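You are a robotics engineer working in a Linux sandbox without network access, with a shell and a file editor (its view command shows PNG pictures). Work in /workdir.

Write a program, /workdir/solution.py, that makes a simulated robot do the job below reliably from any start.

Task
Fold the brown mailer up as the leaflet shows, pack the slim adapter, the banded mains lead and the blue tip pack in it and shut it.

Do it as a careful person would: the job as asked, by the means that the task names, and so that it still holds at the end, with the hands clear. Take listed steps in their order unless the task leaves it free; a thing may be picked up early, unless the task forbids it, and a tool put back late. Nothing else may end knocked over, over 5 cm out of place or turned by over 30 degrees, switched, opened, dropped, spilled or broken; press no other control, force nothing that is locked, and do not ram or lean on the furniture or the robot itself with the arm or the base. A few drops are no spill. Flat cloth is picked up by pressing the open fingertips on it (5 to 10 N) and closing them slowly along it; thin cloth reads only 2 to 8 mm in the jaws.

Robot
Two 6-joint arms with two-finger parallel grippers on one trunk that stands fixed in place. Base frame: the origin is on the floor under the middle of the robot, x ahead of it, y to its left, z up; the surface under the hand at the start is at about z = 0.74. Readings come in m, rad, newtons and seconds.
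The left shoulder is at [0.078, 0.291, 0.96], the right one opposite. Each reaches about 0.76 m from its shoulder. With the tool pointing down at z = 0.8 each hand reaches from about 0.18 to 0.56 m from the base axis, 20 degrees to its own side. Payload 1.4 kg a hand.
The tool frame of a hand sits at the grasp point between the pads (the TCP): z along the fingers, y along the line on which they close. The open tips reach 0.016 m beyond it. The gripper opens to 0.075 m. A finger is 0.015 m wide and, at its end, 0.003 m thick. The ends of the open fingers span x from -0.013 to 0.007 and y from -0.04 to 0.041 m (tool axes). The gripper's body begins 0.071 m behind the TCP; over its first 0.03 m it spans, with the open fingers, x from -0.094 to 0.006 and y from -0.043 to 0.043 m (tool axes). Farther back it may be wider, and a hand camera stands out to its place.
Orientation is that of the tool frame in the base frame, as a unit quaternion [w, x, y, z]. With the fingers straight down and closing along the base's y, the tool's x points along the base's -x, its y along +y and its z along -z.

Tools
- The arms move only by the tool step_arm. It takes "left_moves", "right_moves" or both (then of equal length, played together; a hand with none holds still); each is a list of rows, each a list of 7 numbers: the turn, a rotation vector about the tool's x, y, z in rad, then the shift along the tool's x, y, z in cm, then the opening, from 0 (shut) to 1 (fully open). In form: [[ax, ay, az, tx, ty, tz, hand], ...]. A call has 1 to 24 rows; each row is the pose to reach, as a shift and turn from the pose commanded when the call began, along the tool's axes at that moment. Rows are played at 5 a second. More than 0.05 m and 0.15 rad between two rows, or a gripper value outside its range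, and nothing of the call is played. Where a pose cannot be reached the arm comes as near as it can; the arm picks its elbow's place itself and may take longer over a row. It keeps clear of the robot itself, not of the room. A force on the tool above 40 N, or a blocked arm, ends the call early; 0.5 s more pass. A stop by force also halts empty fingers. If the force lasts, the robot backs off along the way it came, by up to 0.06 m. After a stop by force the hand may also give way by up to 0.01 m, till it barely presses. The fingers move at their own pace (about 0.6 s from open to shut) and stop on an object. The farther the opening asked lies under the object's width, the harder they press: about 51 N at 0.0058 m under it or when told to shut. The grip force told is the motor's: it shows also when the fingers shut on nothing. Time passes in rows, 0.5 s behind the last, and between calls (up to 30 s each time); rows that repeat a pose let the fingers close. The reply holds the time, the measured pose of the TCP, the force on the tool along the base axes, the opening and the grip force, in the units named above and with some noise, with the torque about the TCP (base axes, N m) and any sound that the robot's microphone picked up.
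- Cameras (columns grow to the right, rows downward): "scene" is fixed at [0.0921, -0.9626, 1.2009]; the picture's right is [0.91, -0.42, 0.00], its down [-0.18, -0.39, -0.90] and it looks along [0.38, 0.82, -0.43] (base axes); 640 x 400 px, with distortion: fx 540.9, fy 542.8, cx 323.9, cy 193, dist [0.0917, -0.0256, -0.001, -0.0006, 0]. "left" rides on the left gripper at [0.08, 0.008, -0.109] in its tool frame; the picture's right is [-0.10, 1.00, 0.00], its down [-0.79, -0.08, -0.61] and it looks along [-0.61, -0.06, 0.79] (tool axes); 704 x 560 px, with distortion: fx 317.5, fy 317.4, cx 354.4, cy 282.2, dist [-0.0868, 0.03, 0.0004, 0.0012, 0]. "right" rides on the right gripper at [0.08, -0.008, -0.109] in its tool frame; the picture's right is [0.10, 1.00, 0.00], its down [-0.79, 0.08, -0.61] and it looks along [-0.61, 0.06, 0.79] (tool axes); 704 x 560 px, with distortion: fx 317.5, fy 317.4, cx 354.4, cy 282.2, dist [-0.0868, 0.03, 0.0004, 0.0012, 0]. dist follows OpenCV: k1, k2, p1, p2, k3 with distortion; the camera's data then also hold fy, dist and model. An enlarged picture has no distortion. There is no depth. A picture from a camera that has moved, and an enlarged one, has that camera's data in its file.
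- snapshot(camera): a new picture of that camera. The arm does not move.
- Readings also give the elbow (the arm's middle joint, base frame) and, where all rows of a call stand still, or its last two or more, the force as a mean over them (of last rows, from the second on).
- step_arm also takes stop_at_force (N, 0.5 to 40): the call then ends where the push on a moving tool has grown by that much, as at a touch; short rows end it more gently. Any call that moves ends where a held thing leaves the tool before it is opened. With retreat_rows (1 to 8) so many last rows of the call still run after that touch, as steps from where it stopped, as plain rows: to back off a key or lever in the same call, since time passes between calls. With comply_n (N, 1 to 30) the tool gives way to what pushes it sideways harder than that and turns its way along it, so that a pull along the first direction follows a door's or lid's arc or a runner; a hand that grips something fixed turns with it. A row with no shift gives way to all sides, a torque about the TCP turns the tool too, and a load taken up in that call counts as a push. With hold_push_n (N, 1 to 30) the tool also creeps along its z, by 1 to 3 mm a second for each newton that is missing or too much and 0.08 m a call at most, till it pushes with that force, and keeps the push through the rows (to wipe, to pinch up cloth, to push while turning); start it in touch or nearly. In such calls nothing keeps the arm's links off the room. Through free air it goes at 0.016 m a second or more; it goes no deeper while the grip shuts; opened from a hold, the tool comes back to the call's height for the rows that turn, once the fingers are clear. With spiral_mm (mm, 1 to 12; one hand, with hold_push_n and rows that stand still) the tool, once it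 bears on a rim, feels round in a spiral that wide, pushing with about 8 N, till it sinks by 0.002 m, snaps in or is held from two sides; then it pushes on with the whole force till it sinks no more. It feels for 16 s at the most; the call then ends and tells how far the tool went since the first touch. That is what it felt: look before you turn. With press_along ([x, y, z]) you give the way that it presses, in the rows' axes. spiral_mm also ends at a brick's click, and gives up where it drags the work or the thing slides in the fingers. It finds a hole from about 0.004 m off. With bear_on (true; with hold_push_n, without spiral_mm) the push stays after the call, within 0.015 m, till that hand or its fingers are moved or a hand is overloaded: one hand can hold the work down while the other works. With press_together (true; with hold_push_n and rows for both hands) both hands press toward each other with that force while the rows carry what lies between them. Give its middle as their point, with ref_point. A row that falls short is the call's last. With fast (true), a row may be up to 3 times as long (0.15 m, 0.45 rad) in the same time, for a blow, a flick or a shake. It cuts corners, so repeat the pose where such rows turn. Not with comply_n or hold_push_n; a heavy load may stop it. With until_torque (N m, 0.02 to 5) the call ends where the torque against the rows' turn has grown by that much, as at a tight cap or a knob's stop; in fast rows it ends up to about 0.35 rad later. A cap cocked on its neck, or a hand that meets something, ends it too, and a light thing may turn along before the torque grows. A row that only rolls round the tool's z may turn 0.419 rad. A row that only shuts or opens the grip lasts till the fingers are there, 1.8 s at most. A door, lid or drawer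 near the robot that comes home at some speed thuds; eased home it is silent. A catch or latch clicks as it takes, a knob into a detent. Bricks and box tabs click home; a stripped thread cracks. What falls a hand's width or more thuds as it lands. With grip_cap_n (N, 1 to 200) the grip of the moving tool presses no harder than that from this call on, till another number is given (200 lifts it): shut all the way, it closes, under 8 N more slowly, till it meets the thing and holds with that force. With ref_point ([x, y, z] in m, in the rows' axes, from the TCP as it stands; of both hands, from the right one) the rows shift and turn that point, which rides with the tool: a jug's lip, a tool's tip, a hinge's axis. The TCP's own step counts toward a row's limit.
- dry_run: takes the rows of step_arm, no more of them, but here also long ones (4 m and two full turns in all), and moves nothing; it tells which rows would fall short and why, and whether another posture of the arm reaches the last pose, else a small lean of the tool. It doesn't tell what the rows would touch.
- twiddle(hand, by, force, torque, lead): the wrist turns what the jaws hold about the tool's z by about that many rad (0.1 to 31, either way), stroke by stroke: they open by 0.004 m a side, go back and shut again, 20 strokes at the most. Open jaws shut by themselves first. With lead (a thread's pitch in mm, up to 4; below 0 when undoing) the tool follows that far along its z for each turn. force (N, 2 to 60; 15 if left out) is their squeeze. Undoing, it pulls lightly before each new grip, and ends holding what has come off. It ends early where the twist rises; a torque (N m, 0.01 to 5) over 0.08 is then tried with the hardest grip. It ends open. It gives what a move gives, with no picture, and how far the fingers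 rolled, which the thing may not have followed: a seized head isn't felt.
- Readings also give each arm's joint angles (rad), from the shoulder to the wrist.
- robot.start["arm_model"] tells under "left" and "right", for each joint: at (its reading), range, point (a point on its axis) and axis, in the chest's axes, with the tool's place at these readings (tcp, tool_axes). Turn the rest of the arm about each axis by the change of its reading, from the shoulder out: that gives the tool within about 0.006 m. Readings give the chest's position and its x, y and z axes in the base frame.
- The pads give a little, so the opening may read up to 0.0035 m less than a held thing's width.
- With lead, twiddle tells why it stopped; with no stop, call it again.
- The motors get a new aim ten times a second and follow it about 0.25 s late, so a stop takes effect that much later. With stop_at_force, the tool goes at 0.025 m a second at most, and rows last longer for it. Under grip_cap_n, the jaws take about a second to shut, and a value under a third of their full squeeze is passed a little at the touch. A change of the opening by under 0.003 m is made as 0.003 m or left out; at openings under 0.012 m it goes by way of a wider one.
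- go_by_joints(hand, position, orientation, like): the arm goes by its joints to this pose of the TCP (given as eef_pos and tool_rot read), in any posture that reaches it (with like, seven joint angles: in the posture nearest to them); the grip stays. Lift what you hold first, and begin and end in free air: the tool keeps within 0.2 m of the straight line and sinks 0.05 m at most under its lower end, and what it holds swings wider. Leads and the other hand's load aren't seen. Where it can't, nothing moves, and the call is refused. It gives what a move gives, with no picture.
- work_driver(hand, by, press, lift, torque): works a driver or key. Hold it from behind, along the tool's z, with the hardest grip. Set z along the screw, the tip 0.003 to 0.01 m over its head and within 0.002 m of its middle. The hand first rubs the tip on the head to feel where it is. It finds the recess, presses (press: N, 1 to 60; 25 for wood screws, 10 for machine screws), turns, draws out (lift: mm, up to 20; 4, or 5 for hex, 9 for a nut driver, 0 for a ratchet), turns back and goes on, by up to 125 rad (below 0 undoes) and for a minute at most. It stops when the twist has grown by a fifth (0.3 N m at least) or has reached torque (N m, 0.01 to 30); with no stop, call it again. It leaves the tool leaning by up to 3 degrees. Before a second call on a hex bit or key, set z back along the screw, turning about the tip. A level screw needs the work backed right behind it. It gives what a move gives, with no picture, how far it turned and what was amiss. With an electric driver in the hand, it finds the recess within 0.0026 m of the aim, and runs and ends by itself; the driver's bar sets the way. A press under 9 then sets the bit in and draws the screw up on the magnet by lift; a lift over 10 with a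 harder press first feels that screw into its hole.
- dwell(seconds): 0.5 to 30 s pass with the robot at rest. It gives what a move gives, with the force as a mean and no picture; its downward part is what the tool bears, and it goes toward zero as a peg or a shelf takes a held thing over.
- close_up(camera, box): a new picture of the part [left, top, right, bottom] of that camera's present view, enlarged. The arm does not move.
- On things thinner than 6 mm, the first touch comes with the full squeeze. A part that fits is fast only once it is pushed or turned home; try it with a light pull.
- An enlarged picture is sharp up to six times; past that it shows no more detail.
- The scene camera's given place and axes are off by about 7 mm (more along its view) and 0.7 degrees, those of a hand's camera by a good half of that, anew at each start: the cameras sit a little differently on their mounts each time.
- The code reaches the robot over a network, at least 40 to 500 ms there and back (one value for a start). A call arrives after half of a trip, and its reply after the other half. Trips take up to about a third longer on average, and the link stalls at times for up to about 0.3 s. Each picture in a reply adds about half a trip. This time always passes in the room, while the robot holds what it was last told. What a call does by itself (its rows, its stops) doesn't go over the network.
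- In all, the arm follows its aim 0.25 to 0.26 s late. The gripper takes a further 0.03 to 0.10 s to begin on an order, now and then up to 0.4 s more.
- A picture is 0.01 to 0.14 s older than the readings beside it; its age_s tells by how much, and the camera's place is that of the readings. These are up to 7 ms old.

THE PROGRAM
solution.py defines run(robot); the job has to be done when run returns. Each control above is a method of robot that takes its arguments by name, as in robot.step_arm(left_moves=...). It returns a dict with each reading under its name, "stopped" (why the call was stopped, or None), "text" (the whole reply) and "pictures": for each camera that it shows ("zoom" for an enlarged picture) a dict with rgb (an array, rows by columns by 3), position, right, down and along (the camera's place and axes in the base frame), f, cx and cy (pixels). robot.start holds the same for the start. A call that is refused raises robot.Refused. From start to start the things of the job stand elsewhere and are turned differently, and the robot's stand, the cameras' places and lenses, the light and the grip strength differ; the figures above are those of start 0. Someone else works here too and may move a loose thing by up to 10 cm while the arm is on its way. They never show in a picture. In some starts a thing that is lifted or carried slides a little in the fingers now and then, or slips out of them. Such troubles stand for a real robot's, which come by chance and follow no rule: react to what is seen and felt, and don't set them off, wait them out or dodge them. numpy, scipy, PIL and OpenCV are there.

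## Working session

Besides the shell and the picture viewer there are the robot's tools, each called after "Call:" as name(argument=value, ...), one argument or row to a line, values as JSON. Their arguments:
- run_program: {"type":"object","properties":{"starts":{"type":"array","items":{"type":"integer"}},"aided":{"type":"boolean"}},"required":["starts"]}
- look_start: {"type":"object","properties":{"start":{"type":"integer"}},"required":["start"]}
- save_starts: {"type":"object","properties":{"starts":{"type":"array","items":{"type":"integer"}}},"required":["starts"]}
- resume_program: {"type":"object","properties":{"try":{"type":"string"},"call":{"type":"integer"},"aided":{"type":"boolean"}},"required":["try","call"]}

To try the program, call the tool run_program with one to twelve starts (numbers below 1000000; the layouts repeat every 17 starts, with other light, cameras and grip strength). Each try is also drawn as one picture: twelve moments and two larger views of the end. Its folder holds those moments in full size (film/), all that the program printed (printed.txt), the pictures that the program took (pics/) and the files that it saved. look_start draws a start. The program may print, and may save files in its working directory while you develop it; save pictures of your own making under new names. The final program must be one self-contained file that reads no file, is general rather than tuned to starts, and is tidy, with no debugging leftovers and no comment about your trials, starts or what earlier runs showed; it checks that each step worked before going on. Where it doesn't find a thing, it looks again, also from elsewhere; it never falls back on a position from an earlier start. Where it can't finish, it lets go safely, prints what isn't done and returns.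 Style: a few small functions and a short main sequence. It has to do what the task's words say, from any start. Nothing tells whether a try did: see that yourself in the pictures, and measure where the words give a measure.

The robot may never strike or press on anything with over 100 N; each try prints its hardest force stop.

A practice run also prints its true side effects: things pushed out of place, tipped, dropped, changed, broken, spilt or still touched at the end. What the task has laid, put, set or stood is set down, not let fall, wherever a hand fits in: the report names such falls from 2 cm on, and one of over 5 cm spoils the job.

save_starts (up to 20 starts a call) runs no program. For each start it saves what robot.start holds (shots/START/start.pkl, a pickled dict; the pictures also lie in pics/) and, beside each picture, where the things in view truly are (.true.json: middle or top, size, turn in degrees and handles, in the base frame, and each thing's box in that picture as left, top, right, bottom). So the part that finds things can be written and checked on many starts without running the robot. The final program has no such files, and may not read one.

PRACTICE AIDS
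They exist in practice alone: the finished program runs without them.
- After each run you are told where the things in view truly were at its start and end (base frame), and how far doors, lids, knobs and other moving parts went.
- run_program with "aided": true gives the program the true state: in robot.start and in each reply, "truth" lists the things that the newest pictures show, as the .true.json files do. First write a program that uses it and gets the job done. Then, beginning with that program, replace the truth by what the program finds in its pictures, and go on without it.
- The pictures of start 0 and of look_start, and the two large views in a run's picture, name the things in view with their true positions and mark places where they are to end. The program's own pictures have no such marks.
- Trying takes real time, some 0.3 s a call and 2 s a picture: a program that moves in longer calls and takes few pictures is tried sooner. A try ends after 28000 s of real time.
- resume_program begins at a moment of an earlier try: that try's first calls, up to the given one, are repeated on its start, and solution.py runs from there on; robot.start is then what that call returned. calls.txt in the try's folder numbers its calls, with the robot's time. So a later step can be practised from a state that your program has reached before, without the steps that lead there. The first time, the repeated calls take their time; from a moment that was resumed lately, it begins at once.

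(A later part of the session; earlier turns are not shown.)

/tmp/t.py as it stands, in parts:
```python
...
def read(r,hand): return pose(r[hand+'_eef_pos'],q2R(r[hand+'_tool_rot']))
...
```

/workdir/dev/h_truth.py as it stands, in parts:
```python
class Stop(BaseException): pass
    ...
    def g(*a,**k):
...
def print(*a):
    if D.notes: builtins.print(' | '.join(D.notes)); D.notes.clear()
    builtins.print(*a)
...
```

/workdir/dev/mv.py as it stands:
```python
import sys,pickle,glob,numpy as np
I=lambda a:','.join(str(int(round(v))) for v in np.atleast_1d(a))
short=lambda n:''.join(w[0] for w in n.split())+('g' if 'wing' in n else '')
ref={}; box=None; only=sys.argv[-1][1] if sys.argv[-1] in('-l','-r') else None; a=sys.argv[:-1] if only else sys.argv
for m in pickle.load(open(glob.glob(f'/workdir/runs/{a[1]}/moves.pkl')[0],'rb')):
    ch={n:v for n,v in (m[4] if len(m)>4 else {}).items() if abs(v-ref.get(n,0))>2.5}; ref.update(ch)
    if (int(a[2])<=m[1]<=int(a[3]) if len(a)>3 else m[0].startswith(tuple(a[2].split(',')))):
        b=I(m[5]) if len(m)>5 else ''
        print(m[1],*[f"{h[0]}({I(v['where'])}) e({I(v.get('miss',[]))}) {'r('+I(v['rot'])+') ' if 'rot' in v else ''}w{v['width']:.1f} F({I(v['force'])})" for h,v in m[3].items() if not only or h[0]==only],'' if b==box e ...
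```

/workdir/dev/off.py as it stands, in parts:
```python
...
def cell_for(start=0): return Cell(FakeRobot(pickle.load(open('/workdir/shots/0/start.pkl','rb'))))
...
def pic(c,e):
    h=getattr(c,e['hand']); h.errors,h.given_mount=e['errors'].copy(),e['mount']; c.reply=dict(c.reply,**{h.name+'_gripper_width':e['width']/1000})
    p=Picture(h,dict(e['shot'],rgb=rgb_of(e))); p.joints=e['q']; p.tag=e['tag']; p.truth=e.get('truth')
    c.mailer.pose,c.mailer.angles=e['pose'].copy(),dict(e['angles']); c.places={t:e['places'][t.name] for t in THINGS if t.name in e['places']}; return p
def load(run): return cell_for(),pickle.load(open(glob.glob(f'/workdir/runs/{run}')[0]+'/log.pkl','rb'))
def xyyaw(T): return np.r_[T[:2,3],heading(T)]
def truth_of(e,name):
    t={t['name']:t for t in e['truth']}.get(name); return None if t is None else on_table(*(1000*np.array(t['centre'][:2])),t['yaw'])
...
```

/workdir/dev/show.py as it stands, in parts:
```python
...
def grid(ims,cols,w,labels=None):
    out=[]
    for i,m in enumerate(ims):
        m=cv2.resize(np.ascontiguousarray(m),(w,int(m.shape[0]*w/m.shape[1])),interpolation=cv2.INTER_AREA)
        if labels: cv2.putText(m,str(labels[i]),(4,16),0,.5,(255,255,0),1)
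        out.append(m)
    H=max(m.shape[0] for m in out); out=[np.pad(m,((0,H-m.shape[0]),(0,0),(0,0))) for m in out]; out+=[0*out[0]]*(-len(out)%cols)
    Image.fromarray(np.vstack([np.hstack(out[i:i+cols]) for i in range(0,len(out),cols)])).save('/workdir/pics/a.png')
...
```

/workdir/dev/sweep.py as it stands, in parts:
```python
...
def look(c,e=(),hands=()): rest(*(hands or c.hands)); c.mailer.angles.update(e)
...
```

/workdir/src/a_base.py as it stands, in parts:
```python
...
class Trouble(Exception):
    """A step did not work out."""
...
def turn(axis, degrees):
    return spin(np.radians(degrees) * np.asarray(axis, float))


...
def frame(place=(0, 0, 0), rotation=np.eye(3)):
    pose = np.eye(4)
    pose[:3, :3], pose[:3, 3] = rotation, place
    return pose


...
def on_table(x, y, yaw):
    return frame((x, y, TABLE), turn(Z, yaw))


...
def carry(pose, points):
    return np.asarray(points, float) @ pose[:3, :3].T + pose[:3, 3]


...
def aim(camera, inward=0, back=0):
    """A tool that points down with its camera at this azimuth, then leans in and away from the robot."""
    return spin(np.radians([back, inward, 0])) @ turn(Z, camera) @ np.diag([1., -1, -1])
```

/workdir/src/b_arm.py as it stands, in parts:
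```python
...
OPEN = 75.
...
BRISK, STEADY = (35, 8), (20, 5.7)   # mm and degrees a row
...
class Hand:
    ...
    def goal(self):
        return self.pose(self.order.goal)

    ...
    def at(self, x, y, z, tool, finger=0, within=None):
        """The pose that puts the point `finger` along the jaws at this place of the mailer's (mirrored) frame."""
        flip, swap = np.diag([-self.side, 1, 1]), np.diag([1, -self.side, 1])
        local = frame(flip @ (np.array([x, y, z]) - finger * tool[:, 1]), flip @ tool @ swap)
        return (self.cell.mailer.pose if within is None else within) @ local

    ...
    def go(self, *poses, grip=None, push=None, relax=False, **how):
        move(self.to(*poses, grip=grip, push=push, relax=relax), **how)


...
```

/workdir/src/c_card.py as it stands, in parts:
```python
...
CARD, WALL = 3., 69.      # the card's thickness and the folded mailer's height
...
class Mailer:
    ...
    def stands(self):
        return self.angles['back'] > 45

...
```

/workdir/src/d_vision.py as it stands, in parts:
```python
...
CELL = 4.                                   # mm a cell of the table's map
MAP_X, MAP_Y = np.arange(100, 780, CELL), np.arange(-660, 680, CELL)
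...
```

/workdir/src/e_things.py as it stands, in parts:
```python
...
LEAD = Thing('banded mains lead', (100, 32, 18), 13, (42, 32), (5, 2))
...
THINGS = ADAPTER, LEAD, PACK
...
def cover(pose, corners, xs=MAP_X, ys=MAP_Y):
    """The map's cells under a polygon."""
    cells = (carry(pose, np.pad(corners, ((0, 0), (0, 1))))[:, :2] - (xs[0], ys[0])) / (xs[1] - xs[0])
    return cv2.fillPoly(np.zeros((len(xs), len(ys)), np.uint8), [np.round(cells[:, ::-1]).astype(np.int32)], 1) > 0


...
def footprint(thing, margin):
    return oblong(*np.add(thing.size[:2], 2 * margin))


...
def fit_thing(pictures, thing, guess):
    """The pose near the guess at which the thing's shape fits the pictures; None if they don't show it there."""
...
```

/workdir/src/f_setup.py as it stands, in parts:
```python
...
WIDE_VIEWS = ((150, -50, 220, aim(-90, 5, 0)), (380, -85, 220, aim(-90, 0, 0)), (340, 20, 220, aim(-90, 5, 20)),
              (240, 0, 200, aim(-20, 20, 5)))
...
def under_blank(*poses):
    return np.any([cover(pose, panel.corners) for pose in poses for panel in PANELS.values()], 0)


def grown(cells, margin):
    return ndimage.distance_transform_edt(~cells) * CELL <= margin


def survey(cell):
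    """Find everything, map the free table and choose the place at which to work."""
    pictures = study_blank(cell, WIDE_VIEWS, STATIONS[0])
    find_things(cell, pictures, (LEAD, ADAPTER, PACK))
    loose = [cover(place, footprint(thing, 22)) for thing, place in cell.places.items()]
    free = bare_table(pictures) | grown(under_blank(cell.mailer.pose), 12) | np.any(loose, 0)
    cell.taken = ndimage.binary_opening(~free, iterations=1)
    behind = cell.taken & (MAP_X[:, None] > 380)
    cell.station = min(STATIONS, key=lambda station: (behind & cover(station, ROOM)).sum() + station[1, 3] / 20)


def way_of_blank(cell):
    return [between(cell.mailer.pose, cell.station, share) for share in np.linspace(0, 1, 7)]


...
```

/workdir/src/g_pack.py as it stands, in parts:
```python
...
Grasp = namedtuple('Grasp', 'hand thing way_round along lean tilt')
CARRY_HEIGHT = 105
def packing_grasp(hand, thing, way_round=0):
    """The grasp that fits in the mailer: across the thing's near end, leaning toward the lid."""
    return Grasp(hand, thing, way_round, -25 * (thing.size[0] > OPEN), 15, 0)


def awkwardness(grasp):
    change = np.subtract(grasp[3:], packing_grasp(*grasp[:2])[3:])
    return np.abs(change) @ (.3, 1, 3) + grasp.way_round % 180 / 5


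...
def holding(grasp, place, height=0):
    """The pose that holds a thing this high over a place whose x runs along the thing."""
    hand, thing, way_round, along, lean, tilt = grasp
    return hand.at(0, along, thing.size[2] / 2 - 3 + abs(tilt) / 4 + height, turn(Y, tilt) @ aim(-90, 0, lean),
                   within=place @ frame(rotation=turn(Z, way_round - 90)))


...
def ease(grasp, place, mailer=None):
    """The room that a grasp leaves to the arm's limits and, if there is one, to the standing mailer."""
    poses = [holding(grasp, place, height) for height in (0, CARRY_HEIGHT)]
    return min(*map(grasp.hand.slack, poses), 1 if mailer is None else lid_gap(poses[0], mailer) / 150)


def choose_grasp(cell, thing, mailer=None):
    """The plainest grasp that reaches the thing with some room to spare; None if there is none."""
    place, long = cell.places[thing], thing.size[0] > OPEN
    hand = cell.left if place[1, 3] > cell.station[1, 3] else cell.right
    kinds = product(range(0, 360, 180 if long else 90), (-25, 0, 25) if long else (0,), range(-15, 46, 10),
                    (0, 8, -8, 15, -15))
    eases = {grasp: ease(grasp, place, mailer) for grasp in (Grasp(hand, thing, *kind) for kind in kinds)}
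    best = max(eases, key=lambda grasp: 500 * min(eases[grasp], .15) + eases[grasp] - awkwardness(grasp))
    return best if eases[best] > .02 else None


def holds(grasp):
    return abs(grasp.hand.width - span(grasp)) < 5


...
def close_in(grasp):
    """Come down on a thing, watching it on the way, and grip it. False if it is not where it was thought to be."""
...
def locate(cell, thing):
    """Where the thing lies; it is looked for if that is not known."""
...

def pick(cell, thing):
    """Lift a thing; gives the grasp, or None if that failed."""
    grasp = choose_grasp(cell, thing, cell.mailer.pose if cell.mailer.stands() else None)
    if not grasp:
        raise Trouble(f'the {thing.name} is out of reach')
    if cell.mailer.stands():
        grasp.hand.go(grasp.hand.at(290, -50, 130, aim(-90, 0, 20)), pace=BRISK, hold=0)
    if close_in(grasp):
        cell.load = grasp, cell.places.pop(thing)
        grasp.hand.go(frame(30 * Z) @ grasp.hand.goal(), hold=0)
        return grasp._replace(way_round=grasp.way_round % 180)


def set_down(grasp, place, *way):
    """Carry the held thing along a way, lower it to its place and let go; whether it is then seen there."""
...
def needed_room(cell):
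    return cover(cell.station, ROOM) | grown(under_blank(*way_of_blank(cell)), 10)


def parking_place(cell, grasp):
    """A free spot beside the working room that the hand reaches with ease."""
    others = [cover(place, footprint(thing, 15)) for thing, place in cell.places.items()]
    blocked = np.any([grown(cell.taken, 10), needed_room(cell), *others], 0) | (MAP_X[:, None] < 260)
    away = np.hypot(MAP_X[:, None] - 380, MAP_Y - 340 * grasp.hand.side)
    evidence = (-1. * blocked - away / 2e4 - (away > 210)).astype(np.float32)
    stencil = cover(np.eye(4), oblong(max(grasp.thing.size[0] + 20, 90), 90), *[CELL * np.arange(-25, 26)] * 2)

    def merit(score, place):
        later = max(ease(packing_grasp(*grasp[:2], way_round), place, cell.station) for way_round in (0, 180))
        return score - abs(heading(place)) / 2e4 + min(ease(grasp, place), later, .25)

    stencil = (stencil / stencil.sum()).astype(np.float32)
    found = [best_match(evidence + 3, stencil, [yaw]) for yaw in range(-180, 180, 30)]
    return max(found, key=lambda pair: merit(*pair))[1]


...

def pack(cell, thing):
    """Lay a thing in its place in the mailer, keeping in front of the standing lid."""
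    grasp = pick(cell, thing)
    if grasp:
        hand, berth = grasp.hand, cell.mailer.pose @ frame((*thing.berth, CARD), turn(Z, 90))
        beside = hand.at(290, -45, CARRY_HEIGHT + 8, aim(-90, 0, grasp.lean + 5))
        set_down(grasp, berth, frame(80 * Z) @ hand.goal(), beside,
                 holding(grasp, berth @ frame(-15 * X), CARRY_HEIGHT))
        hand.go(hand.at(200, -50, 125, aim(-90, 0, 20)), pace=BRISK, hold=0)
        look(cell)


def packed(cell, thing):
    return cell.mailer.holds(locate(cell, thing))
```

```bash
cd /workdir; for s in 1 6 9; do echo == $s; cat runs/095_start$s/printed.txt | cut -c1-1500; done; cat dev/show.py dev/t30.py dev/t17.py dev/h_truth.py
```

```text
== 1
cal 0.9 | set adapter 27 0,-25,15,0 ok off -4,1,-180 tilt0 | set adapter 41 0,-25,15,0 ok off 0,1,179 tilt0 | set adapter 55 0,-25,15,0 ok off 1,0,-180 tilt0 | set adapter 69 0,-25,15,0 ok off 1,2,-180 tilt0 | set adapter 83 0,-25,15,0 ok off -1,1,-180 tilt0 | set adapter 97 0,-25,15,0 ok off 0,3,-180 tilt0 | set adapter 111 0,-25,15,0 ok off 1,1,-180 tilt0 | set adapter 125 0,-25,15,0 ok off 0,5,179 tilt0
Stopped because could not park the slim adapter. The mailer is not folded, not packed, not shut.
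t 232 calls 129 real 205
== 6
cal 0.3 | set adapter 27 0,25,15,0 ok off 4,-4,-178 tilt0
  SHORT 1.square 37 
park: the left arm fell short
set adapter 42 180,-25,15,0 ok off 5,-6,-178 tilt0 | set adapter 59 0,-25,15,0 ok off 3,-8,-179 tilt0
  SHORT 1.square 69 
park: the left arm fell short
set adapter 74 180,-25,15,0 ok off 2,-3,-179 tilt0
  SHORT 1.square 87 
park: the left arm fell short
set adapter 92 180,-25,15,0 ok off 5,-5,-179 tilt0 | set adapter 109 0,-25,15,0 ok off 0,-5,-180 tilt0
  SHORT 1.square 119 
park: the left arm fell short
set adapter 124 180,-25,15,0 ok off 0,-3,-179 tilt0
  SHORT 1.square 137 
park: the left arm fell short
set adapter 142 180,-25,15,0 ok off 1,-5,-178 tilt0
Stopped because could not park the slim adapter. The mailer is not folded, not packed, not shut.
t 293 calls 149 real 255
== 9
cal 0.5 | set adapter 27 0,-25,15,0 ok off -4,-4,2 tilt0 | set lead 41 0,-25,45,0 ok off 6,5,3 tilt0 | drag -81,9,14 | cal 0.6
station 385,0 at 387,-8,-92 gauge 5,-1,0 [8, 10]
2 riw14 | 3 rbe10 | 3#1 rbe20 | 4 liw15 | 5 lbe15 | 6 f0 | 6#1 f8 | 7 f45 | 7#1 f86 !rfe-38 !lfe-38 | 8 f81 rfe86 !lfe-38 | 9 f76 lfe86 | 10 f87 | 11 rbe92 | 12 lbe92 | 13 b91 | 313 click, click | 13 row89 rwt67 riw96 !rwt80 | 14 b90 !rwt81 | 355 click, click | 14 low90 lwt74 liw91 moved 1,6,0 !rwt81 !lwt82 !liw98 | set adapter 379 0,-25,15,0 ok off 6,-1,-1 tilt0 | 15  !rwt81 !lwt82 | close_in failed lead 392 538,375,-60>537,377,118 | close_in failed lead 401 537,377,118>537,377,119 | close_in failed lead 410 537,377,119>537,377,118 | close_in failed lead 419 537,377,118>537,377,117 | close_in failed lead 428 537,377,117>537,375,118 | close_in failed lead 437 537,375,118>538,377,118 | close_in failed lead 446 538,377,118>536,376,118 | close_in failed lead 455 536,376,118>537,376,116
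Stopped because could not pack the banded mains lead. The mailer is not packed, not shut.
t 742 calls 459 real 771
import sys,pickle,glob,numpy as np,cv2
from PIL import Image
def grid(ims,cols,w,labels=None):
    out=[]
    for i,m in enumerate(ims):
        m=cv2.resize(np.ascontiguousarray(m),(w,int(m.shape[0]*w/m.shape[1])),interpolation=cv2.INTER_AREA)
        if labels: cv2.putText(m,str(labels[i]),(4,16),0,.5,(255,255,0),1)
        out.append(m)
    H=max(m.shape[0] for m in out); out=[np.pad(m,((0,H-m.shape[0]),(0,0),(0,0))) for m in out]; out+=[0*out[0]]*(-len(out)%cols)
    Image.fromarray(np.vstack([np.hstack(out[i:i+cols]) for i in range(0,len(out),cols)])).save('/workdir/pics/a.png')
if __name__=='__main__':
    L=pickle.load(open(glob.glob(f'/workdir/runs/{sys.argv[1]}/log.pkl')[0],'rb')); L=eval('L'+sys.argv[4]) if len(sys.argv)>4 else L
    grid([cv2.imdecode(e['shot']['rgb'],1)[:430] for e in L],int(sys.argv[2]),int(sys.argv[3]),[f"{e['tag']} {e['hand']}" for e in L])
exec(open('off.py').read())
src=open('../src/e_things.py').read()
exec(src[src.index('def fit_thing'):src.index('def find_thing')].replace("    return pose if","    print('   ',xyyaw(pose),np.round([white,inside,around],2))\n    return pose if"))
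c,L=load('091_start7')
P=[pic(c,e) for e in L[6:11]]
tr=L[7]['G']@truth_of(L[7],'slim adapter'); print('true',xyyaw(tr))
for ps in P[:1],P[1:2],P[2:3],P[1:3],P[1:5]:
    print(len(ps),xyyaw(guess_thing(c,ps,ADAPTER))); fit_thing(ps,ADAPTER,tr)
c,L=load('086_start13'); ims=[]
for e in L:
    if e['tag'].startswith('28') and e['call']<450:
        p=pic(c,e)
        if LEAD in c.places:
            t=truth_of(e,LEAD.name); print(e['call'],e['hand'],xyyaw(c.places[LEAD]),t is not None and xyyaw(e['G']@t)); fit_thing([p],LEAD,c.places[LEAD]); ims.append(p.shot['rgb'][:430])
grid(ims[:6],3,500)
exec(open('off.py').read())
import json,geo
def M(T): T=T@inv(TIP); T=T.copy(); T[:3,3]/=1000; return T
c=cell_for(0)
def G(th):
    try: g=choose_grasp(c,th); return g[2:] if awkwardness(g) else '.', round(ease(g,c.places[th]),2)
    except Trouble: return 'NO',xyyaw(c.places[th])
for s in range(17):
    T={}
    for f in glob.glob(f'/workdir/shots/{s}/pics/*.true.json'):
        for t in json.load(open(f))['things']: T[t['name']]=t
    F=lambda n:on_table(*(1000*np.array(T[n]['centre'][:2])),T[n]['yaw'])
    c.places={th:F(th.name) for th in THINGS}; c.mailer.pose=F('brown mailer'); c.station=STATIONS[2]; tool=aim(-50,5,8); o=[]
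    rec=[]; move=lambda *legs,**k:rec.append(legs); drag_blank(c)
    o=[(round(min(l.hand.slack(Q) for legs in rec[:2]+rec[4:5] for l in legs if l.hand is h for Q in l.poses),2),round(1000*min(geo.gap(geo.arm_parts(h.name,M(l.poses[0]),0)[:-1],geo.PLATE)[0] for l in rec[1] if l.hand is h))) for h in c.hands]
    o.append((0,round(1000*geo.gap(*[geo.arm_parts(l.hand.name,M(l.poses[0]),0) for l in rec[1]])[0])))
    print(s,*[G(th) for th in THINGS],np.array(o).ravel())
for v in WIDE_VIEWS+CLOSE_VIEWS: print([round(h.slack(h.at(*v,within=S)),2) for h in c.hands for S in (STATIONS[0],STATIONS[-1])],end=' ')
class Stop(BaseException): pass
D.step=0; D.depth=0
def unit(f,tag):
    def g(*a,**k):
        if D.depth: return f(*a,**k)
        i=D.step; D.step+=1
        if i<FIRST: return
        save_state(D.cell,i)
        if i>=LAST: raise Stop
        D.tag=f'{i}.{tag(*a)}'; D.depth=1
        try: return f(*a,**k)
        finally: D.depth=0
    return g
def gauge(c):
    if D.truth: D.G=c.mailer.pose@inv(true_pose())
    print('station',I(xyyaw(c.station)[:2]),'at',I(xyyaw(c.mailer.pose)),'gauge',I(xyyaw(c.mailer.pose)-xyyaw(true_pose())) if D.truth else '',[len(r) for r in c.rounds])
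I=lambda a:','.join(str(int(round(v))) for v in np.atleast_1d(a))
_sq=square_blank
def square_blank(c): _sq(c); gauge(c)
survey=unit(survey,lambda c:'survey'); square_blank=unit(square_blank,lambda c:'square')
ensure=unit(ensure,lambda f,hands,*a:f.__name__+':'+''.join(h.name[0] for h in hands)); see_to=unit(see_to,lambda c,t,f,d:f.__name__+':'+t.name.split()[-1])
_rest=rest
def rest(*h,**k):
    if D.depth or FIRST<=2: _rest(*h,**k)
_look=look
def look(c,expected=(),hands=()):
    before,old=dict(c.mailer.angles),c.mailer.pose; n=len(D.log); _look(c,expected,hands); A=c.mailer.angles; d=xyyaw(inv(old)@c.mailer.pose); s=''
    if D.truth:
        T,B=D.G@true_pose(),true_angles(); e=xyyaw(inv(T)@c.mailer.pose)
        for x in D.log[n:]: x['true']=(T,{**A,**B})
        s=(f' ERR {I(e)}' if max(abs(e[0]),abs(e[1]-1.5),3*abs(e[2]))>3.5 else '')+''.join(f' !{short(k)}{v:.0f}' for k,v in B.items() if abs(v-A[k])>(4.5 if k in expected or k=='front' else 7))
    D.notes.append(f"{D.tag.split('.')[0]}"+(f'#{c.attempt}' if c.attempt else '')+' '+' '.join(f'{short(k)}{v:.0f}' for k,v in A.items() if abs(v-before[k])>3 or k in list(expected)[:1])+(f' moved {I(d)}' if max(abs(d[0]),abs(d[1]),3*abs(d[2]))>6 else '')+s+('' if len(D.log)-n<=2 else ' RELOOK'))
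D.notes=[]
import builtins
def print(*a):
    if D.notes: builtins.print(' | '.join(D.notes)); D.notes.clear()
    builtins.print(*a)
_set_down=set_down
def set_down(g,place,*way):
    ok=_set_down(g,place,*way); t=D.truth.get(g.thing.name); c=g.hand.cell; off=''
    if t: off=I(xyyaw(inv(place)@c.mailer.pose@inv(true_pose())@on_table(*(1000*np.array(t['centre'][:2])),t['yaw'])))+f" tilt{t['tilt']}"
    D.notes.append(f"set {g.thing.name.split()[-1]} {D.calls} {I(g[2:])} {'ok' if ok else 'NO'} off {off}"); return ok
_close_in=close_in
def close_in(g):
    was=g.hand.cell.places[g.thing]; ok=_close_in(g); now=g.hand.cell.places.get(g.thing)
    if not ok: D.notes.append(f"close_in failed {g.thing.name.split()[-1]} {D.calls} {I(xyyaw(was))}>{'' if now is None else I(xyyaw(now))}")
    return ok
_drag=drag_blank
def drag_blank(c): D.notes.append('drag '+I(xyyaw(inv(c.mailer.pose)@c.station))); _drag(c)
_cal=calibrate
def calibrate(c,r):
    m=_cal(c,r); D.notes.append(f'cal {m:.1f}'); return m
_Cell=Cell
def Cell(robot): D.cell=_Cell(robot) if STATE is None else load_state(robot,STATE); return D.cell
_run=run
def run(robot):
    try: _run(robot); save_state(D.cell,D.step)
    except Stop: pass
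    except Exception: print('FAIL',D.tag,D.calls,[f"{f.name}:{f.lineno}" for f in traceback.extract_tb(sys.exc_info()[2])][2:],repr(sys.exc_info()[1]))
    dump(); print('t',round(D.cell.reply['t']),'calls',D.calls,'real',round(time.time()-D.t0))
```

```bash
cd /workdir/dev; cat > t34.py <<'E'
exec(open('off.py').read())
src=open('../src/e_things.py').read()
exec(src[src.index('def fit_thing'):src.index('def find_thing')].replace("    return pose if","    print('   ',xyyaw(pose),np.round([white,inside,around],2))\n    return pose if"))
c,L=load('095_start9'); ims=[]; lab=[]
for e in L:
    if 383<e['call']<402 or 28<e['call']<43:
        p=pic(c,e); t=truth_of(e,LEAD.name)
        print(e['call'],e['hand'],LEAD in c.places and xyyaw(c.places[LEAD]),t is not None and xyyaw(e['G']@t))
        if LEAD in c.places: fit_thing([p],LEAD,c.places[LEAD])
        ims.append(p.shot['rgb'][:430]); lab.append(e['call'])
grid(ims[:12],4,400,lab)
E
python3 t34.py; python3 mv.py 095_start9 383 402
```

```text
30 left [654.37  90.46  12.  ] [645.  92.  14.]
    [650.92  92.28   9.  ] [-0.68  0.66 -0.94]
32 left [650.92  92.28   9.  ] [645.  92.  14.]
    [650.76  93.27   7.  ] [-0.55  0.59 -0.96]
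34 left [650.76  93.27   7.  ] [645.  92.  14.]
    [649.65  94.14   7.  ] [-0.21  0.72 -0.81]
41 left False [530. 374. -57.]
386 left [537.68 375.24 -60.5 ] [535.77 373.03 -57.15]
    [535.33 377.36 -62.5 ] [-0.68  0.79 -0.69]
388 left [535.33 377.36 -62.5 ] [535.77 373.03 -57.15]
    [535.76 378.7  -64.5 ] [-0.5   0.83 -0.24]
390 left [535.76 378.7  -64.5 ] [535.77 373.03 -57.15]
    [533.95 377.84 -62.5 ] [-0.4   0.8   0.12]
392 left [535.76 378.7  -64.5 ] [535.77 373.03 -57.15]
    [537.5  376.21 -61.  ] [-0.71  0.81 -0.67]
395 left [537.27 376.73 118.  ] [535.77 373.03 -57.15]
    [534.59 376.44 118.  ] [-0.71  0.78 -0.67]
397 left [534.59 376.44 118.  ] [535.77 373.03 -57.15]
    [535.65 378.7  114.5 ] [-0.49  0.84 -0.19]
399 left [535.65 378.7  114.5 ] [535.77 373.03 -57.15]
    [534.29 378.08 115.  ] [-0.33  0.78  0.26]
401 left [535.65 378.7  114.5 ] [535.77 373.03 -57.15]
    [537.39 377.3  118.5 ] [-0.68  0.8  -0.66]
384 l(293,-51,130) e(2,-1,0) r(-1,0,0) w74.8 F(4,-1,0) [1,-3,0]
385 l(410,116,109) e(0,1,-2) r(0,0,0) w59.8 F(-8,-2,-1) 
387 l(412,113,46) e(-2,-1,0) r(0,0,0) w59.8 F(1,0,1) 
389 l(415,113,6) e(0,-2,0) r(0,0,0) w59.8 F(0,0,1) 
391 l(417,122,111) e(2,7,0) r(0,0,0) w59.8 F(1,0,-2) 
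393 l(288,-52,130) e(-1,-2,0) r(0,0,2) w59.8 F(3,1,1) 
394 l(414,115,110) e(0,0,-1) r(0,0,0) w59.8 F(-8,-3,0) 
396 l(413,113,43) e(0,0,-3) r(0,0,0) w59.8 F(0,0,1) 
398 l(417,114,5) e(1,-1,-1) r(0,0,0) w59.8 F(1,0,2) 
400 l(417,119,112) e(2,4,1) r(0,0,0) w59.8 F(1,0,-2) 
402 l(288,-50,127) e(-2,0,-3) r(0,0,3) w59.8 F(3,1,0) 
```

View /workdir/pics/a.png

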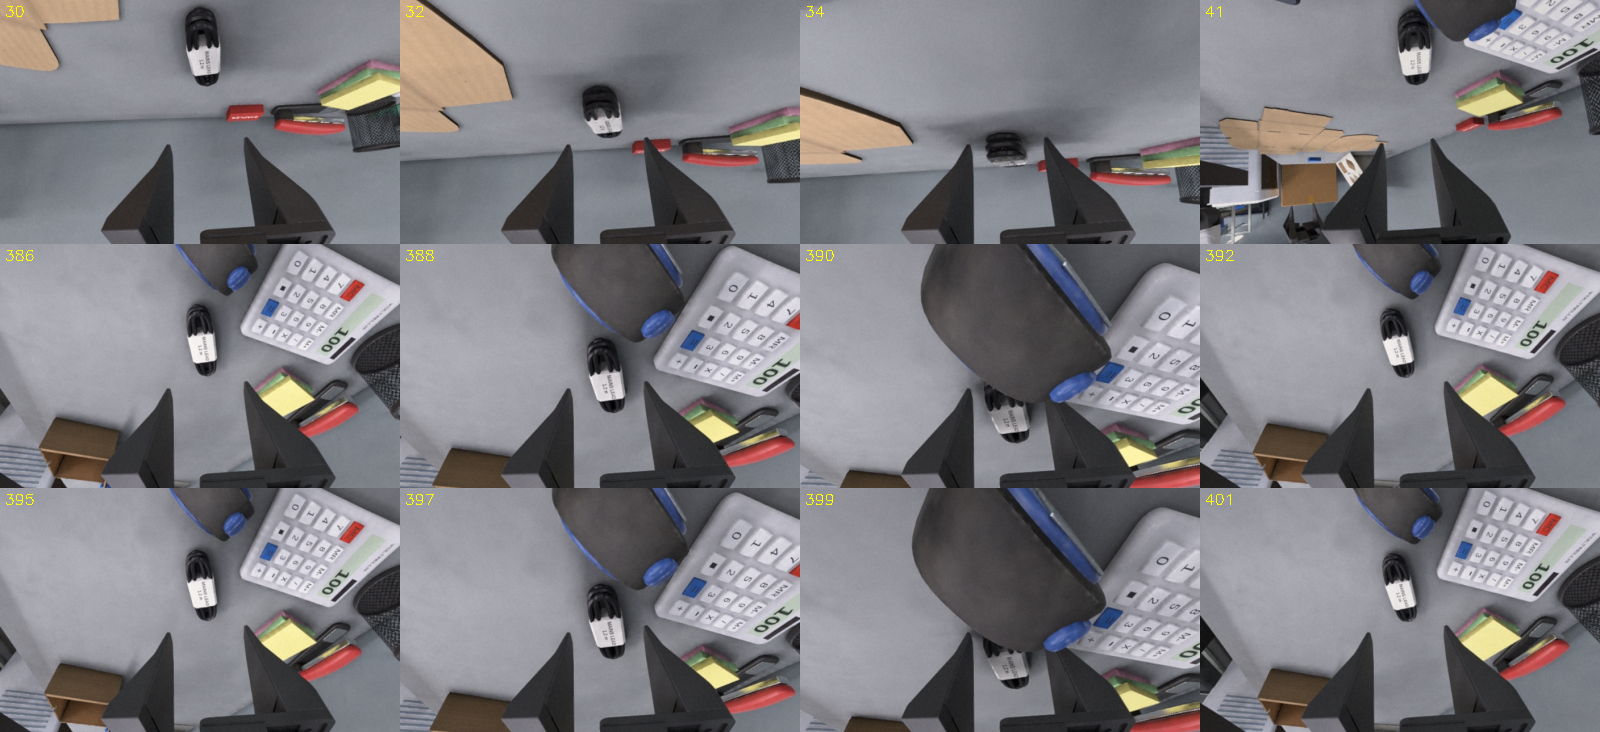

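```bash
cd /workdir/dev; cat > t35.py <<'E'
import glob,pickle
best={}
for f in sorted(glob.glob('/workdir/runs/*/states.pkl')):
    try: S=pickle.load(open(f,'rb'))
    except Exception as e: continue
    if 1 in S and S[1].get('taken') is not None: best[int(f.split('start')[1].split('/')[0])]=f.split('/')[3]
print(best)
E
python3 t35.py
```

```text
Traceback (most recent call last):
  File "/workdir/dev/t35.py", line 6, in <module>
    if 1 in S and S[1].get('taken') is not None: best[int(f.split('start')[1].split('/')[0])]=f.split('/')[3]
                  ^^^^^^^^
AttributeError: 'tuple' object has no attribute 'get'
```

```bash
cd /workdir/dev; sed -i "s/if 1 in S and S\[1\].get/if 1 in S and isinstance(S[1],dict) and S[1].get/" t35.py; python3 t35.py; ls /workdir/runs | tr '\n' ' ' | cut -c1-1500
```

```text
{10: '095_start10', 5: '080_start5', 8: '078_start8', 9: '095_start9', 7: '086_start7', 13: '086_start13', 1: '095_start1', 2: '095_start2', 4: '095_start4', 6: '095_start6'}
002_start0 003_start0 004_start0 005_start0 006_start0 007_start0 008_start0 009_start0 010_start0 011_start0 012_start0 013_start0 014_start0 015_start0 016_start0 017_start0 018_start0 019_start0 020_start0 021_start0 022_start0 023_start0 024_start0 025_start0 026_start0 027_start0 028_start0 029_start0 030_start0 030_start12 030_start7 031_start0 032_start0 033_start0 034_start0 035_start0 036_start0 037_start0 038_start0 039_start0 040_start0 041_start0 042_start0 043_start0 044_start0 045_start0 046_start0 047_start0 048_start0 049_start0 050_start0 051_start0 052_start0 053_start0 054_start0 055_start0 056_start0 057_start0 058_start0 059_start0 060_start0 061_start0 062_start0 063_start0 064_start0 065_start0 066_start0 067_start0 068_start0 069_start0 070_start0 071_start0 072_start0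 073_start0 074_start0 075_start0 076_start0 077_start10 077_start15 077_start3 077_start8 078_start10 078_start5 078_start8 078_start9 079_start10 079_start5 079_start9 080_start10 080_start5 080_start9 081_start0 082_start0 083_start10 083_start13 083_start7 084_start10 085_start10 086_start10 086_start13 086_start7 087_start7 088_start7 089_start7 090_start7 091_start7 092_start7 093_start7 094_start7 095_start1 095_start10 095_start2 095_start4 095_start6 095_start9 
```

```bash
cd /workdir; python3 - <<'E'
import re
p='src/g_pack.py'; s=open(p).read()
old=s[s.index('def parking_place'):s.index('def pack(cell')]
new='''def packing_ease(hand, thing, place):
    return max(ease(packing_grasp(hand, thing, way_round), place, hand.cell.station) for way_round in (0, 180))


def parking_place(cell, grasp):
    """The spot beside the working room that is freest and that the hand reaches best, both now and later."""
    hand, thing = grasp[:2]
    others = [cover(place, footprint(other, 0)) for other, place in cell.places.items() if other is not thing]
    room = np.minimum(distance_to(np.any([cell.taken, *others], 0)) / 300, distance_to(needed_room(cell)) / 60)
    points = [(x * thing.size[0], y * thing.size[1], 0) for x, y in product((-.5, -.25, 0, .25, .5), (-.5, .5))]
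    best, choice = .03, None
    for x, y, yaw in product(range(230, 600, 16), range(150, 560, 16), range(0, 360, 30)):
        place = on_table(x, y * hand.side, yaw)
        cells = (carry(place, points)[:, :2] - (MAP_X[0], MAP_Y[0])) / CELL
        if (merit := ndimage.map_coordinates(room, cells.T, order=0).min()) > best:
            if (merit := min(merit, ease(grasp, place), packing_ease(hand, thing, place))) > best:
                best, choice = merit, place
    if choice is None:
        raise Trouble(f'there is no room for the {thing.name}')
    return choice


def park(cell, thing):
    """Set a thing down out of the way, where it is easy to take again."""
    grasp = choose_grasp(cell, thing)
    place = parking_place(cell, grasp)
    if pick(grasp):
        set_down(grasp, place, frame(40 * Z) @ grasp.hand.goal())
    grasp.hand.go(grasp.hand.at(*WIDE_VIEWS[0], within=cell.station), grip=OPEN, pace=BRISK)


def well_placed(cell, thing):
    """Whether a thing is out of the way of the folding and can be packed from where it lies."""
    place = locate(cell, thing)
    in_the_way = (cover(place, footprint(thing, 0)) & needed_room(cell)).any()
    return not in_the_way and packing_ease(hand_for(cell, place), thing, place) > .05


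'''
s=s.replace(old,new)
old=s[s.index('def choose_grasp'):s.index('def holds(grasp)')]
new='''def hand_for(cell, place):
    return cell.left if place[1, 3] > cell.station[1, 3] else cell.right


def choose_grasp(cell, thing):
    """The plainest grasp that reaches the thing with some room to spare."""
    place, long, mailer = cell.places[thing], thing.size[0] > OPEN, cell.mailer
    kinds = product(range(0, 360, 180 if long else 90), (-25, 0, 25) if long else (0,), range(-15, 46, 10),
                    (0, 8, -8, 15, -15))
    grasps = [Grasp(hand_for(cell, place), thing, *kind) for kind in kinds]
    eases = {grasp: ease(grasp, place, mailer.pose if mailer.stands() else None) for grasp in grasps}
    enough = .04 if mailer.stands() else .15
    best = max(eases, key=lambda grasp: 75 * min(eases[grasp] / enough, 1) + eases[grasp] - awkwardness(grasp))
    if eases[best] < .02:
        raise Trouble(f'the {thing.name} is out of reach')
    return best


'''
s=s.replace(old,new)
old=s[s.index('def pick(cell'):s.index('def set_down')]
new='''def pick(grasp):
    """Lift a thing; whether that worked."""
    hand, thing, cell = grasp.hand, grasp.thing, grasp.hand.cell
    if not close_in(grasp):
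        return False
    cell.load = grasp, cell.places.pop(thing)
    hand.go(frame(30 * Z) @ hand.goal(), hold=0)
    return True


'''
s=s.replace(old,new)
old=s[s.index('def pack(cell'):s.index('def packed')]
new='''def pack(cell, thing):
    """Lay a thing in its place in the mailer, keeping in front of the standing lid."""
    grasp = choose_grasp(cell, thing)
    hand = grasp.hand
    berth = cell.mailer.pose @ frame((*thing.berth, CARD), turn(Z, 90 - grasp.way_round // 180 * 180))
    hand.go(hand.at(290, -50, 130, aim(-90, 0, 20)), pace=BRISK, hold=0)
    if pick(grasp):
        beside = hand.at(290, -45, CARRY_HEIGHT + 8, aim(-90, 0, grasp.lean + 5))
        set_down(grasp, berth, frame(80 * Z) @ hand.goal(), beside,
                 frame(-15 * X) @ holding(grasp, berth, CARRY_HEIGHT))
        hand.go(hand.at(200, -50, 125, aim(-90, 0, 20)), pace=BRISK, hold=0)
        look(cell)


'''
s=s.replace(old,new)
open(p,'w').write(s)
p='src/f_setup.py'; s=open(p).read()
s=s.replace('''def grown(cells, margin):
    return ndimage.distance_transform_edt(~cells) * CELL <= margin
''','''def distance_to(cells):
    return ndimage.distance_transform_edt(~cells) * CELL
''').replace("grown(under_blank(cell.mailer.pose), 12)","(distance_to(under_blank(cell.mailer.pose)) <= 12)")
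open(p,'w').write(s)
p='src/g_pack.py'; s=open(p).read()
s=s.replace("grown(under_blank(*way_of_blank(cell)), 10)","(distance_to(under_blank(*way_of_blank(cell))) <= 10)")
open(p,'w').write(s)
E
cd dev; cat > t36.py <<'E'
exec(open('off.py').read())
R={10: '095_start10', 5: '080_start5', 8: '078_start8', 9: '095_start9', 7: '086_start7', 13: '086_start13', 1: '095_start1', 2: '095_start2', 4: '095_start4', 6: '095_start6'}
R.update(eval(sys.argv[1]) if len(sys.argv)>1 else {})
ims=[]
for s,r in R.items():
    S=pickle.load(open(f'/workdir/runs/{r}/states.pkl','rb'))[1]; c=cell_for()
    for h in c.hands: h.errors=S['hands'][h.name]['errors']
    c.mailer.pose=S['pose']; c.places={t:S['places'][t.name] for t in THINGS}; c.station=S['station']
    c.taken=np.unpackbits(S['taken'])[:len(MAP_X)*len(MAP_Y)].reshape(len(MAP_X),-1)>0
    im=np.full(c.taken.shape+(3,),200,np.uint8); im[needed_room(c)]=(200,170,120); im[c.taken]=(60,60,60)
    out=[]
    for t in THINGS:
        im[cover(c.places[t],footprint(t,0))]=(0,0,255)
        if not well_placed(c,t):
            t0=time.time(); g=choose_grasp(c,t); was=c.places[t]
            try: p=parking_place(c,g)
            except Trouble as e: out.append(str(e)); continue
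            out.append((t.name[-5:],g[2:],round(ease(g,was),2),xyyaw(p),round(ease(g,p),2),round(packing_ease(g.hand,t,p),2),round(time.time()-t0,1)))
            c.places[t]=p; im[cover(p,footprint(t,0))]=(255,0,0)
        else: out.append(round(packing_ease(hand_for(c,c.places[t]),t,c.places[t]),2))
    print(s,*out); ims.append(im[::-1,::-1])
grid(ims,3,560,list(R))
E
python3 t36.py
```

```text
10 ('apter', (0, -25, 15, 0), 0.53, array([598., 326.,   0.]), 0.39, 0.16, 0.8) (' lead', (180, -25, 15, 0), 0.51, array([342., 518., 150.]), 0.54, 0.54, 0.8) (' pack', (180, 0, 15, 0), 0.51, array([ 326., -438.,   90.]), 0.59, 0.59, 0.8)
5 ('apter', (180, 0, 15, 0), 0.23, array([326., 454., -90.]), 0.67, 0.67, 0.5) (' lead', (180, -25, 15, 0), 0.8, array([534., 342.,  90.]), 0.29, 0.29, 0.5) (' pack', (0, 0, 15, 0), 0.54, array([ 438., -454.,  -90.]), 0.61, 0.61, 0.5)
8 ('apter', (180, -25, 15, 0), 0.63, array([310., 550., -90.]), 0.64, 0.64, 0.5) (' lead', (180, -25, 15, -8), 0.26, array([ 550.,  406., -150.]), 0.37, 0.48, 0.4) (' pack', (0, 0, 15, 0), 0.45, array([ 422., -374.,  -90.]), 0.61, 0.61, 0.4)
9 ('apter', (180, -25, 15, 0), 0.66, array([566., 278., 120.]), 0.34, 0.3, 0.5) (' lead', (0, -25, 45, 0), 0.72, array([374., 438., -30.]), 0.55, 0.51, 0.4) 0.79
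7 ('apter', (0, -25, 15, 0), 0.65, array([294., 358.,  90.]), 0.41, 0.41, 0.6) (' lead', (0, -25, 15, 0), 0.52, array([598., 246.,   0.]), 0.47, 0.16, 0.6) 0.48
13 ('apter', (180, 0, 15, 0), 0.2, array([262., 406., -90.]), 0.29, 0.29, 0.5) (' lead', (180, -25, 15, 0), 0.74, array([566., 310., 180.]), 0.62, 0.19, 0.5) (' pack', (270, 0, -15, 0), 0.13, array([ 358., -406.,  120.]), 0.45, 0.65, 0.7)
1 ('apter', (0, -25, 15, 0), 0.28, array([262., 438.,  90.]), 0.26, 0.26, 0.5) (' lead', (180, 25, 15, 0), 0.24, array([278., 534., 180.]), 0.66, 0.39, 0.5) 0.15
2 ('apter', (0, 0, -5, 0), 0.14, array([278., 422.,  90.]), 0.22, 0.21, 0.4) (' lead', (0, -25, 15, 0), 0.58, array([518., 374.,  90.]), 0.3, 0.16, 0.4) 0.49
4 ('apter', (0, -25, 15, 0), 0.47, array([374., 486., 120.]), 0.46, 0.46, 0.5) 0.35 (' pack', (180, 0, 15, 0), 0.73, array([ 438., -422.,  180.]), 0.8, 0.8, 0.6)
6 ('apter', (0, 25, 15, 0), 0.29, array([278., 390.,  90.]), 0.31, 0.3, 0.5) (' lead', (180, -25, 15, 0), 0.61, array([566., 294., 180.]), 0.61, 0.21, 0.5) (' pack', (0, 0, 15, 0), 0.3, array([ 358., -438.,  -90.]), 0.73, 0.73, 0.9)
```

View /workdir/pics/a.png

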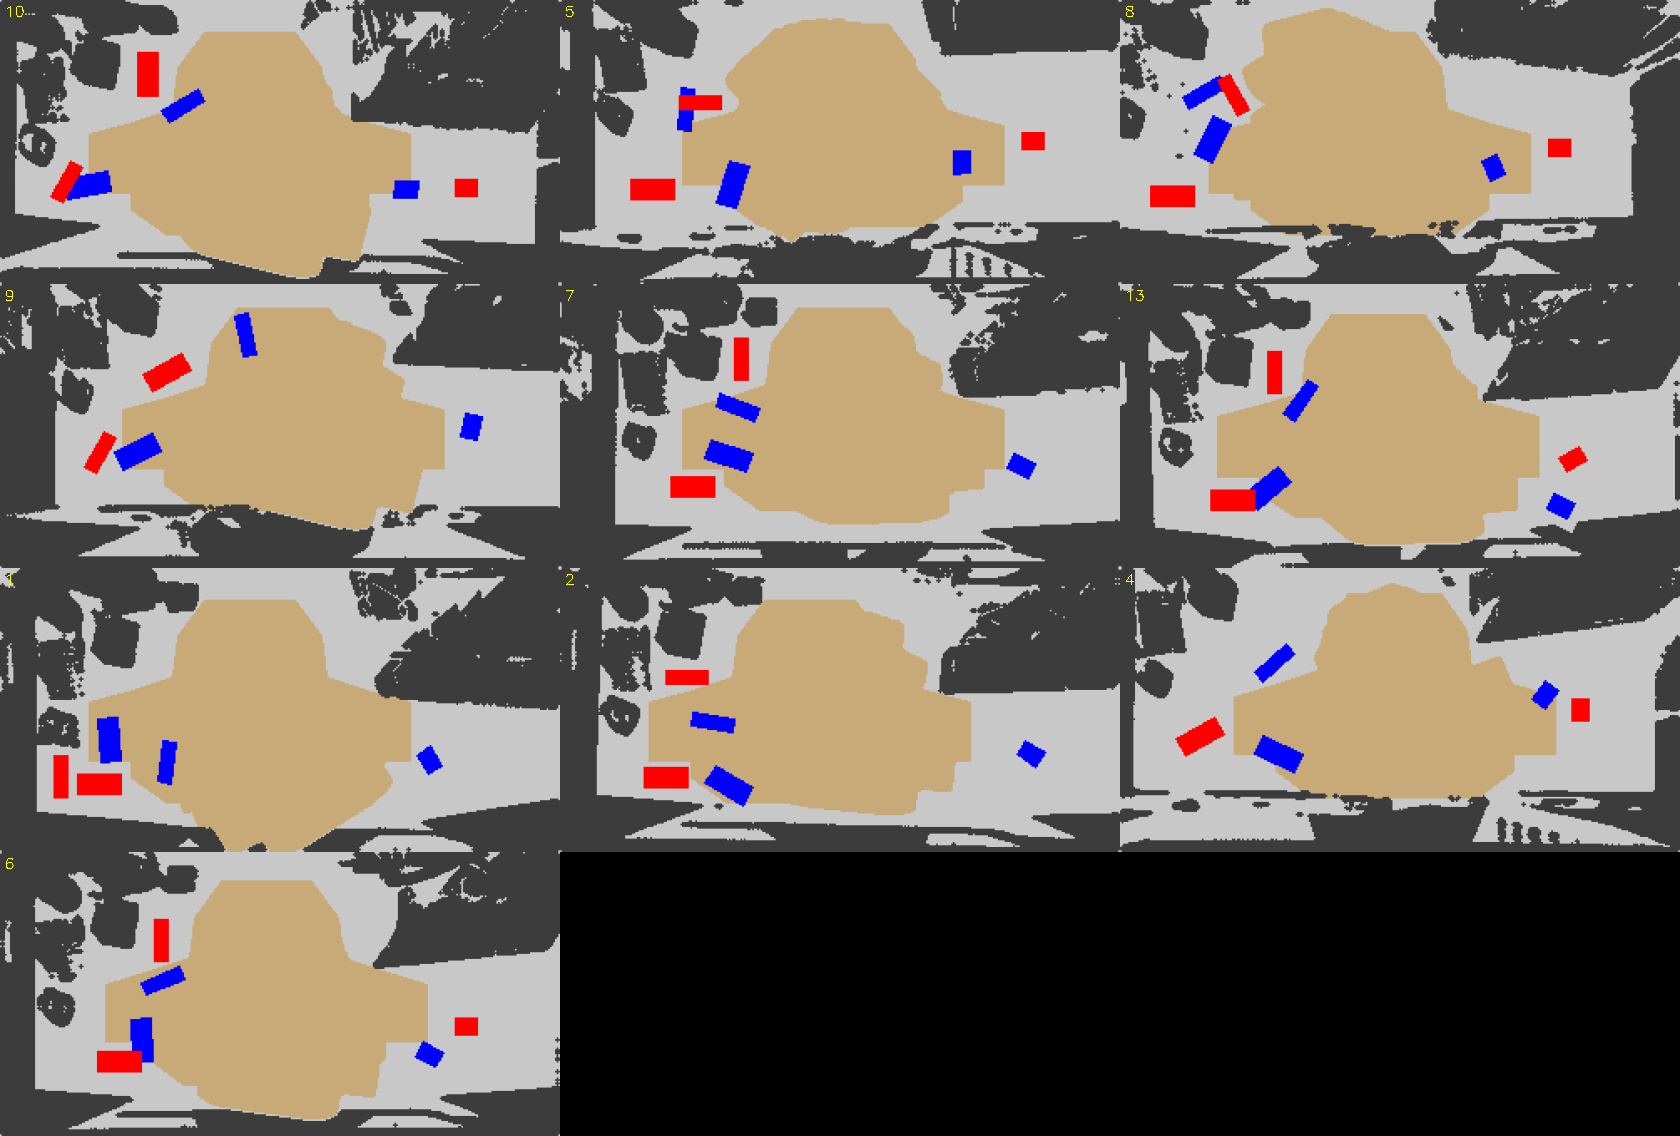

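```bash
cd /workdir; for s in 2 4 10; do echo == $s; cat runs/095_start$s/printed.txt | cut -c1-1300; done
```

```text
== 2
cal 0.5 | set adapter 27 0,0,-5,0 ok off -1,-4,-1 tilt0 | set lead 41 0,-25,15,0 ok off -3,-8,-5 tilt0 | drag -98,17,6 | cal 0.7
station 365,80 at 367,69,-91 gauge 5,-7,-1 [8, 10]
2 riw12 | 3 rbe4 | 3#1 rbe12 | 4 liw18 | 5 lbe12 | 6 f11 | 7 f44 | 7#1 f86 !rfe-35 !lfe-35 | 8 f76 rfe87 !f82 !lfe-35 | 9 lfe86 | 10 f86 | 11 rbe91 | 12 lbe92 | 13 b88 ERR -5,4,0 | 302 click, click | 13 row90 rwt66 riw98 moved 0,-1,-3 !rwt80 | 14 b89 !rwt81 | 344 click, click | 14 low90 lwt64 liw98 moved 3,7,0 !rwt81 !lwt82 | set adapter 368 0,-25,15,0 ok off 2,-2,-1 tilt0 | 15  !rwt81 !lwt82 | set lead 387 0,-25,15,0 NO off -4,3,3 tilt0 | 16  !rwt81 !lwt82 | STOP 405 6 (right hand): the force on the tool passed its limit 
pack: stopped in row 6 (right hand): the force on the tool passed its limit at 40 N (the readings are from after the stop); the commanded pose is now the measured one
set pack 423 0,0,15,0 ok off 2,-1,0 tilt0 | 17  !rwt81 !lwt82 | 18 rwg59 lwg52 !rwt81 !lwt82 !lwg57 | 19 rwg93 lwg94 !rwt82 !lwt82 | 20 t35 !rwt82 !lwt82 | 21 l10 t48 moved 108,8,-60 !rwt82 !lwt82
lower_lid: a place is out of the left hand's reach
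21#1 l26 t0 moved -23,19,2 !rwt82 !lwt83
lower_lid: a place is out of the left hand's reach
21#2 l15 t5 moved -62,-24,2 !t-2 !rwt82 !lwt83
lower_lid: a place is out of the left hand's reach
21#3 l20 t38 !l31 !t8 !rwt82 !lwt84
lower_lid: a place is out of the left hand's reach
21#4 l20 t42 !l33 !t8 !rwt82 !lwt84
Stopped because the lid would not fold. The mailer is not shut.
t 932 calls 530 real 906
== 4
cal 0.5 | set adapter 27 0,-25,15,0 ok off 3,-4,-1 tilt0 | set pack 41 0,0,15,0 ok off 3,2,1 tilt0 | drag -50,-10,-22 | cal 0.7 | drag -9,-10,-6 | cal 0.6
station 380,20 at 385,16,-87 gauge 2,1,0 [8, 10, 10]
2 riw16 | 3 rbe10 | 4 liw16 | 5 lbe12 | 6 f12 | 7 f41 | 7#1 f85 !rfe-36 !lfe-36 | 8 f81 rfe84 !lfe-35 | 9 f75 lfe86 | 10 f86 | 11 rbe90 | 12 lbe91 | 13 b89 | STOP 312 2 (right hand): the held thing left the tool; the comma | 317 click, click | 13 row90 rwt67 riw98 moved 3,0,-2 !rwt80 | 14 b90 !rwt80 | 361 click, click | 14 low90 lwt64 liw98 !rwt81 !lwt81 | set adapter 385 0,-25,15,0 ok off 4,0,0 tilt0 | 15  !rwt81 !lwt81 | set lead 403 0,-25,15,0 NO off 3,5,3 tilt0 | 16  !rwt81 !lwt81 | set pack 435 0,0,15,0 ok off -2,0,0 tilt0 | 17  !rwt81 !lwt81 | 18 rwg60 lwg54 !rwt81 !lwt81 | 19 rwg95 lwg94 !rwt81 !lwt82 | 20 t38 !rwt81 !lwt82 | 21 l-1 t26 moved -12,-8,1 !rwt82 !lwt82 | 21#1 l-1 moved 3,-9,0 !rwt82 !lwt82 | 21#2 l-1 moved 3,-8,0 !rwt82 !lwt83 | 21#3 l-1 moved 6,-8,0 !rwt82 !lwt83 | 21#4 l-0 moved 5,-8,0 !rwt82 !lwt83
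Stopped because the lid would not fold. The mailer is not shut.
t 886 calls 573 real 918
== 10
cal 0.5 | close_in failed adapter 21 334,467,101>296,405,92 | set adapter 34 0,-25,15,0 ok off 6,-6,0 tilt0 | STOP 44 1 (left hand): the held thing left the tool; the comman | set lead 46 0,-25,15,0 NO off 169,-265,115 tilt0 | set lead 70 0,-25,15,0 ok off -5,-1,-179 tilt0 | set pack 84 0,0,15,0 ok off -8,2,-179 tilt0 | drag -49,76,14 | cal 0.7
station 365,80 at 365,83,-93 gauge 12,-2,-1 [8, 10]
2 riw16 | 3 rbe13 | 4 liw12 | 5 lbe14 | 6 f13 | STOP 169 3 (left hand): the force on the tool passed its limit a
raise_front: stopped in row 3 (left hand): the force on the tool passed its limit at 40 N (the readings are from after the stop); the commanded pose is now the measured one
7 f14 | 7#1 f42 | 7#2 f84 !rfe-36 !lfe-36
  SHORT 8.fold_front_ear:r 221 right hand out of reach, approached as far as the arm can: row 13 (row 13: the arm would meet the robot's body; short by 0.004 m and 0.0 rad)
fold_front_ear: the right arm fell short
8 rfe-1 !rfe-36 !lfe-36
  SHORT 8.fold_front_ear:r 231 right hand out of reach, approached as far as the arm can: row 14 (row 14: the arm would meet the robot's body; short by 0.024 m and 0.052 rad)
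fold_front_ear: the right arm fell short
8#1 rfe1 !rfe-36 !lfe-36 | 8#2 f81 rfe84 moved -29,28,23 !rfe-25 !lfe-36 | 9 lfe92 !rfe-25 !lfe-36 | 10 f84 moved 2,24,1 !rfe-25 !lfe-36 | 11 rbe11 moved -100,16,-8 !rfe-25 !lfe-36 | 11#1 rbe31 moved -64,2,-5 !rfe-25 !lfe-36 | 11#2 rbe92 !rfe-25 !lfe-36
fold_back_ear: a place is out of the right hand's reach
12 lbe20 !rfe-25 !lfe-36 !lbe14
fold_back_ear: a place is out of the right hand's reach
12#1 lbe20 !rfe-25 !lfe-36 !lbe14
fold_back_ear: a place is out of the right hand's reach
12#2 lbe18 !rfe-25 !lfe-36 !lbe14
fold_back_ear: a place is out of the right hand's reach
12#3 lbe19 !rfe-25 !lfe-36 !lbe14
fold_back_ear: a place is out of the right hand's reach
12#4 lbe20 !rfe-25 !lfe-36 !lbe14
Stopped because the left back ear would not fold. The mailer is not folded, not packed, not shut.
t 539 calls 380 real 512
```

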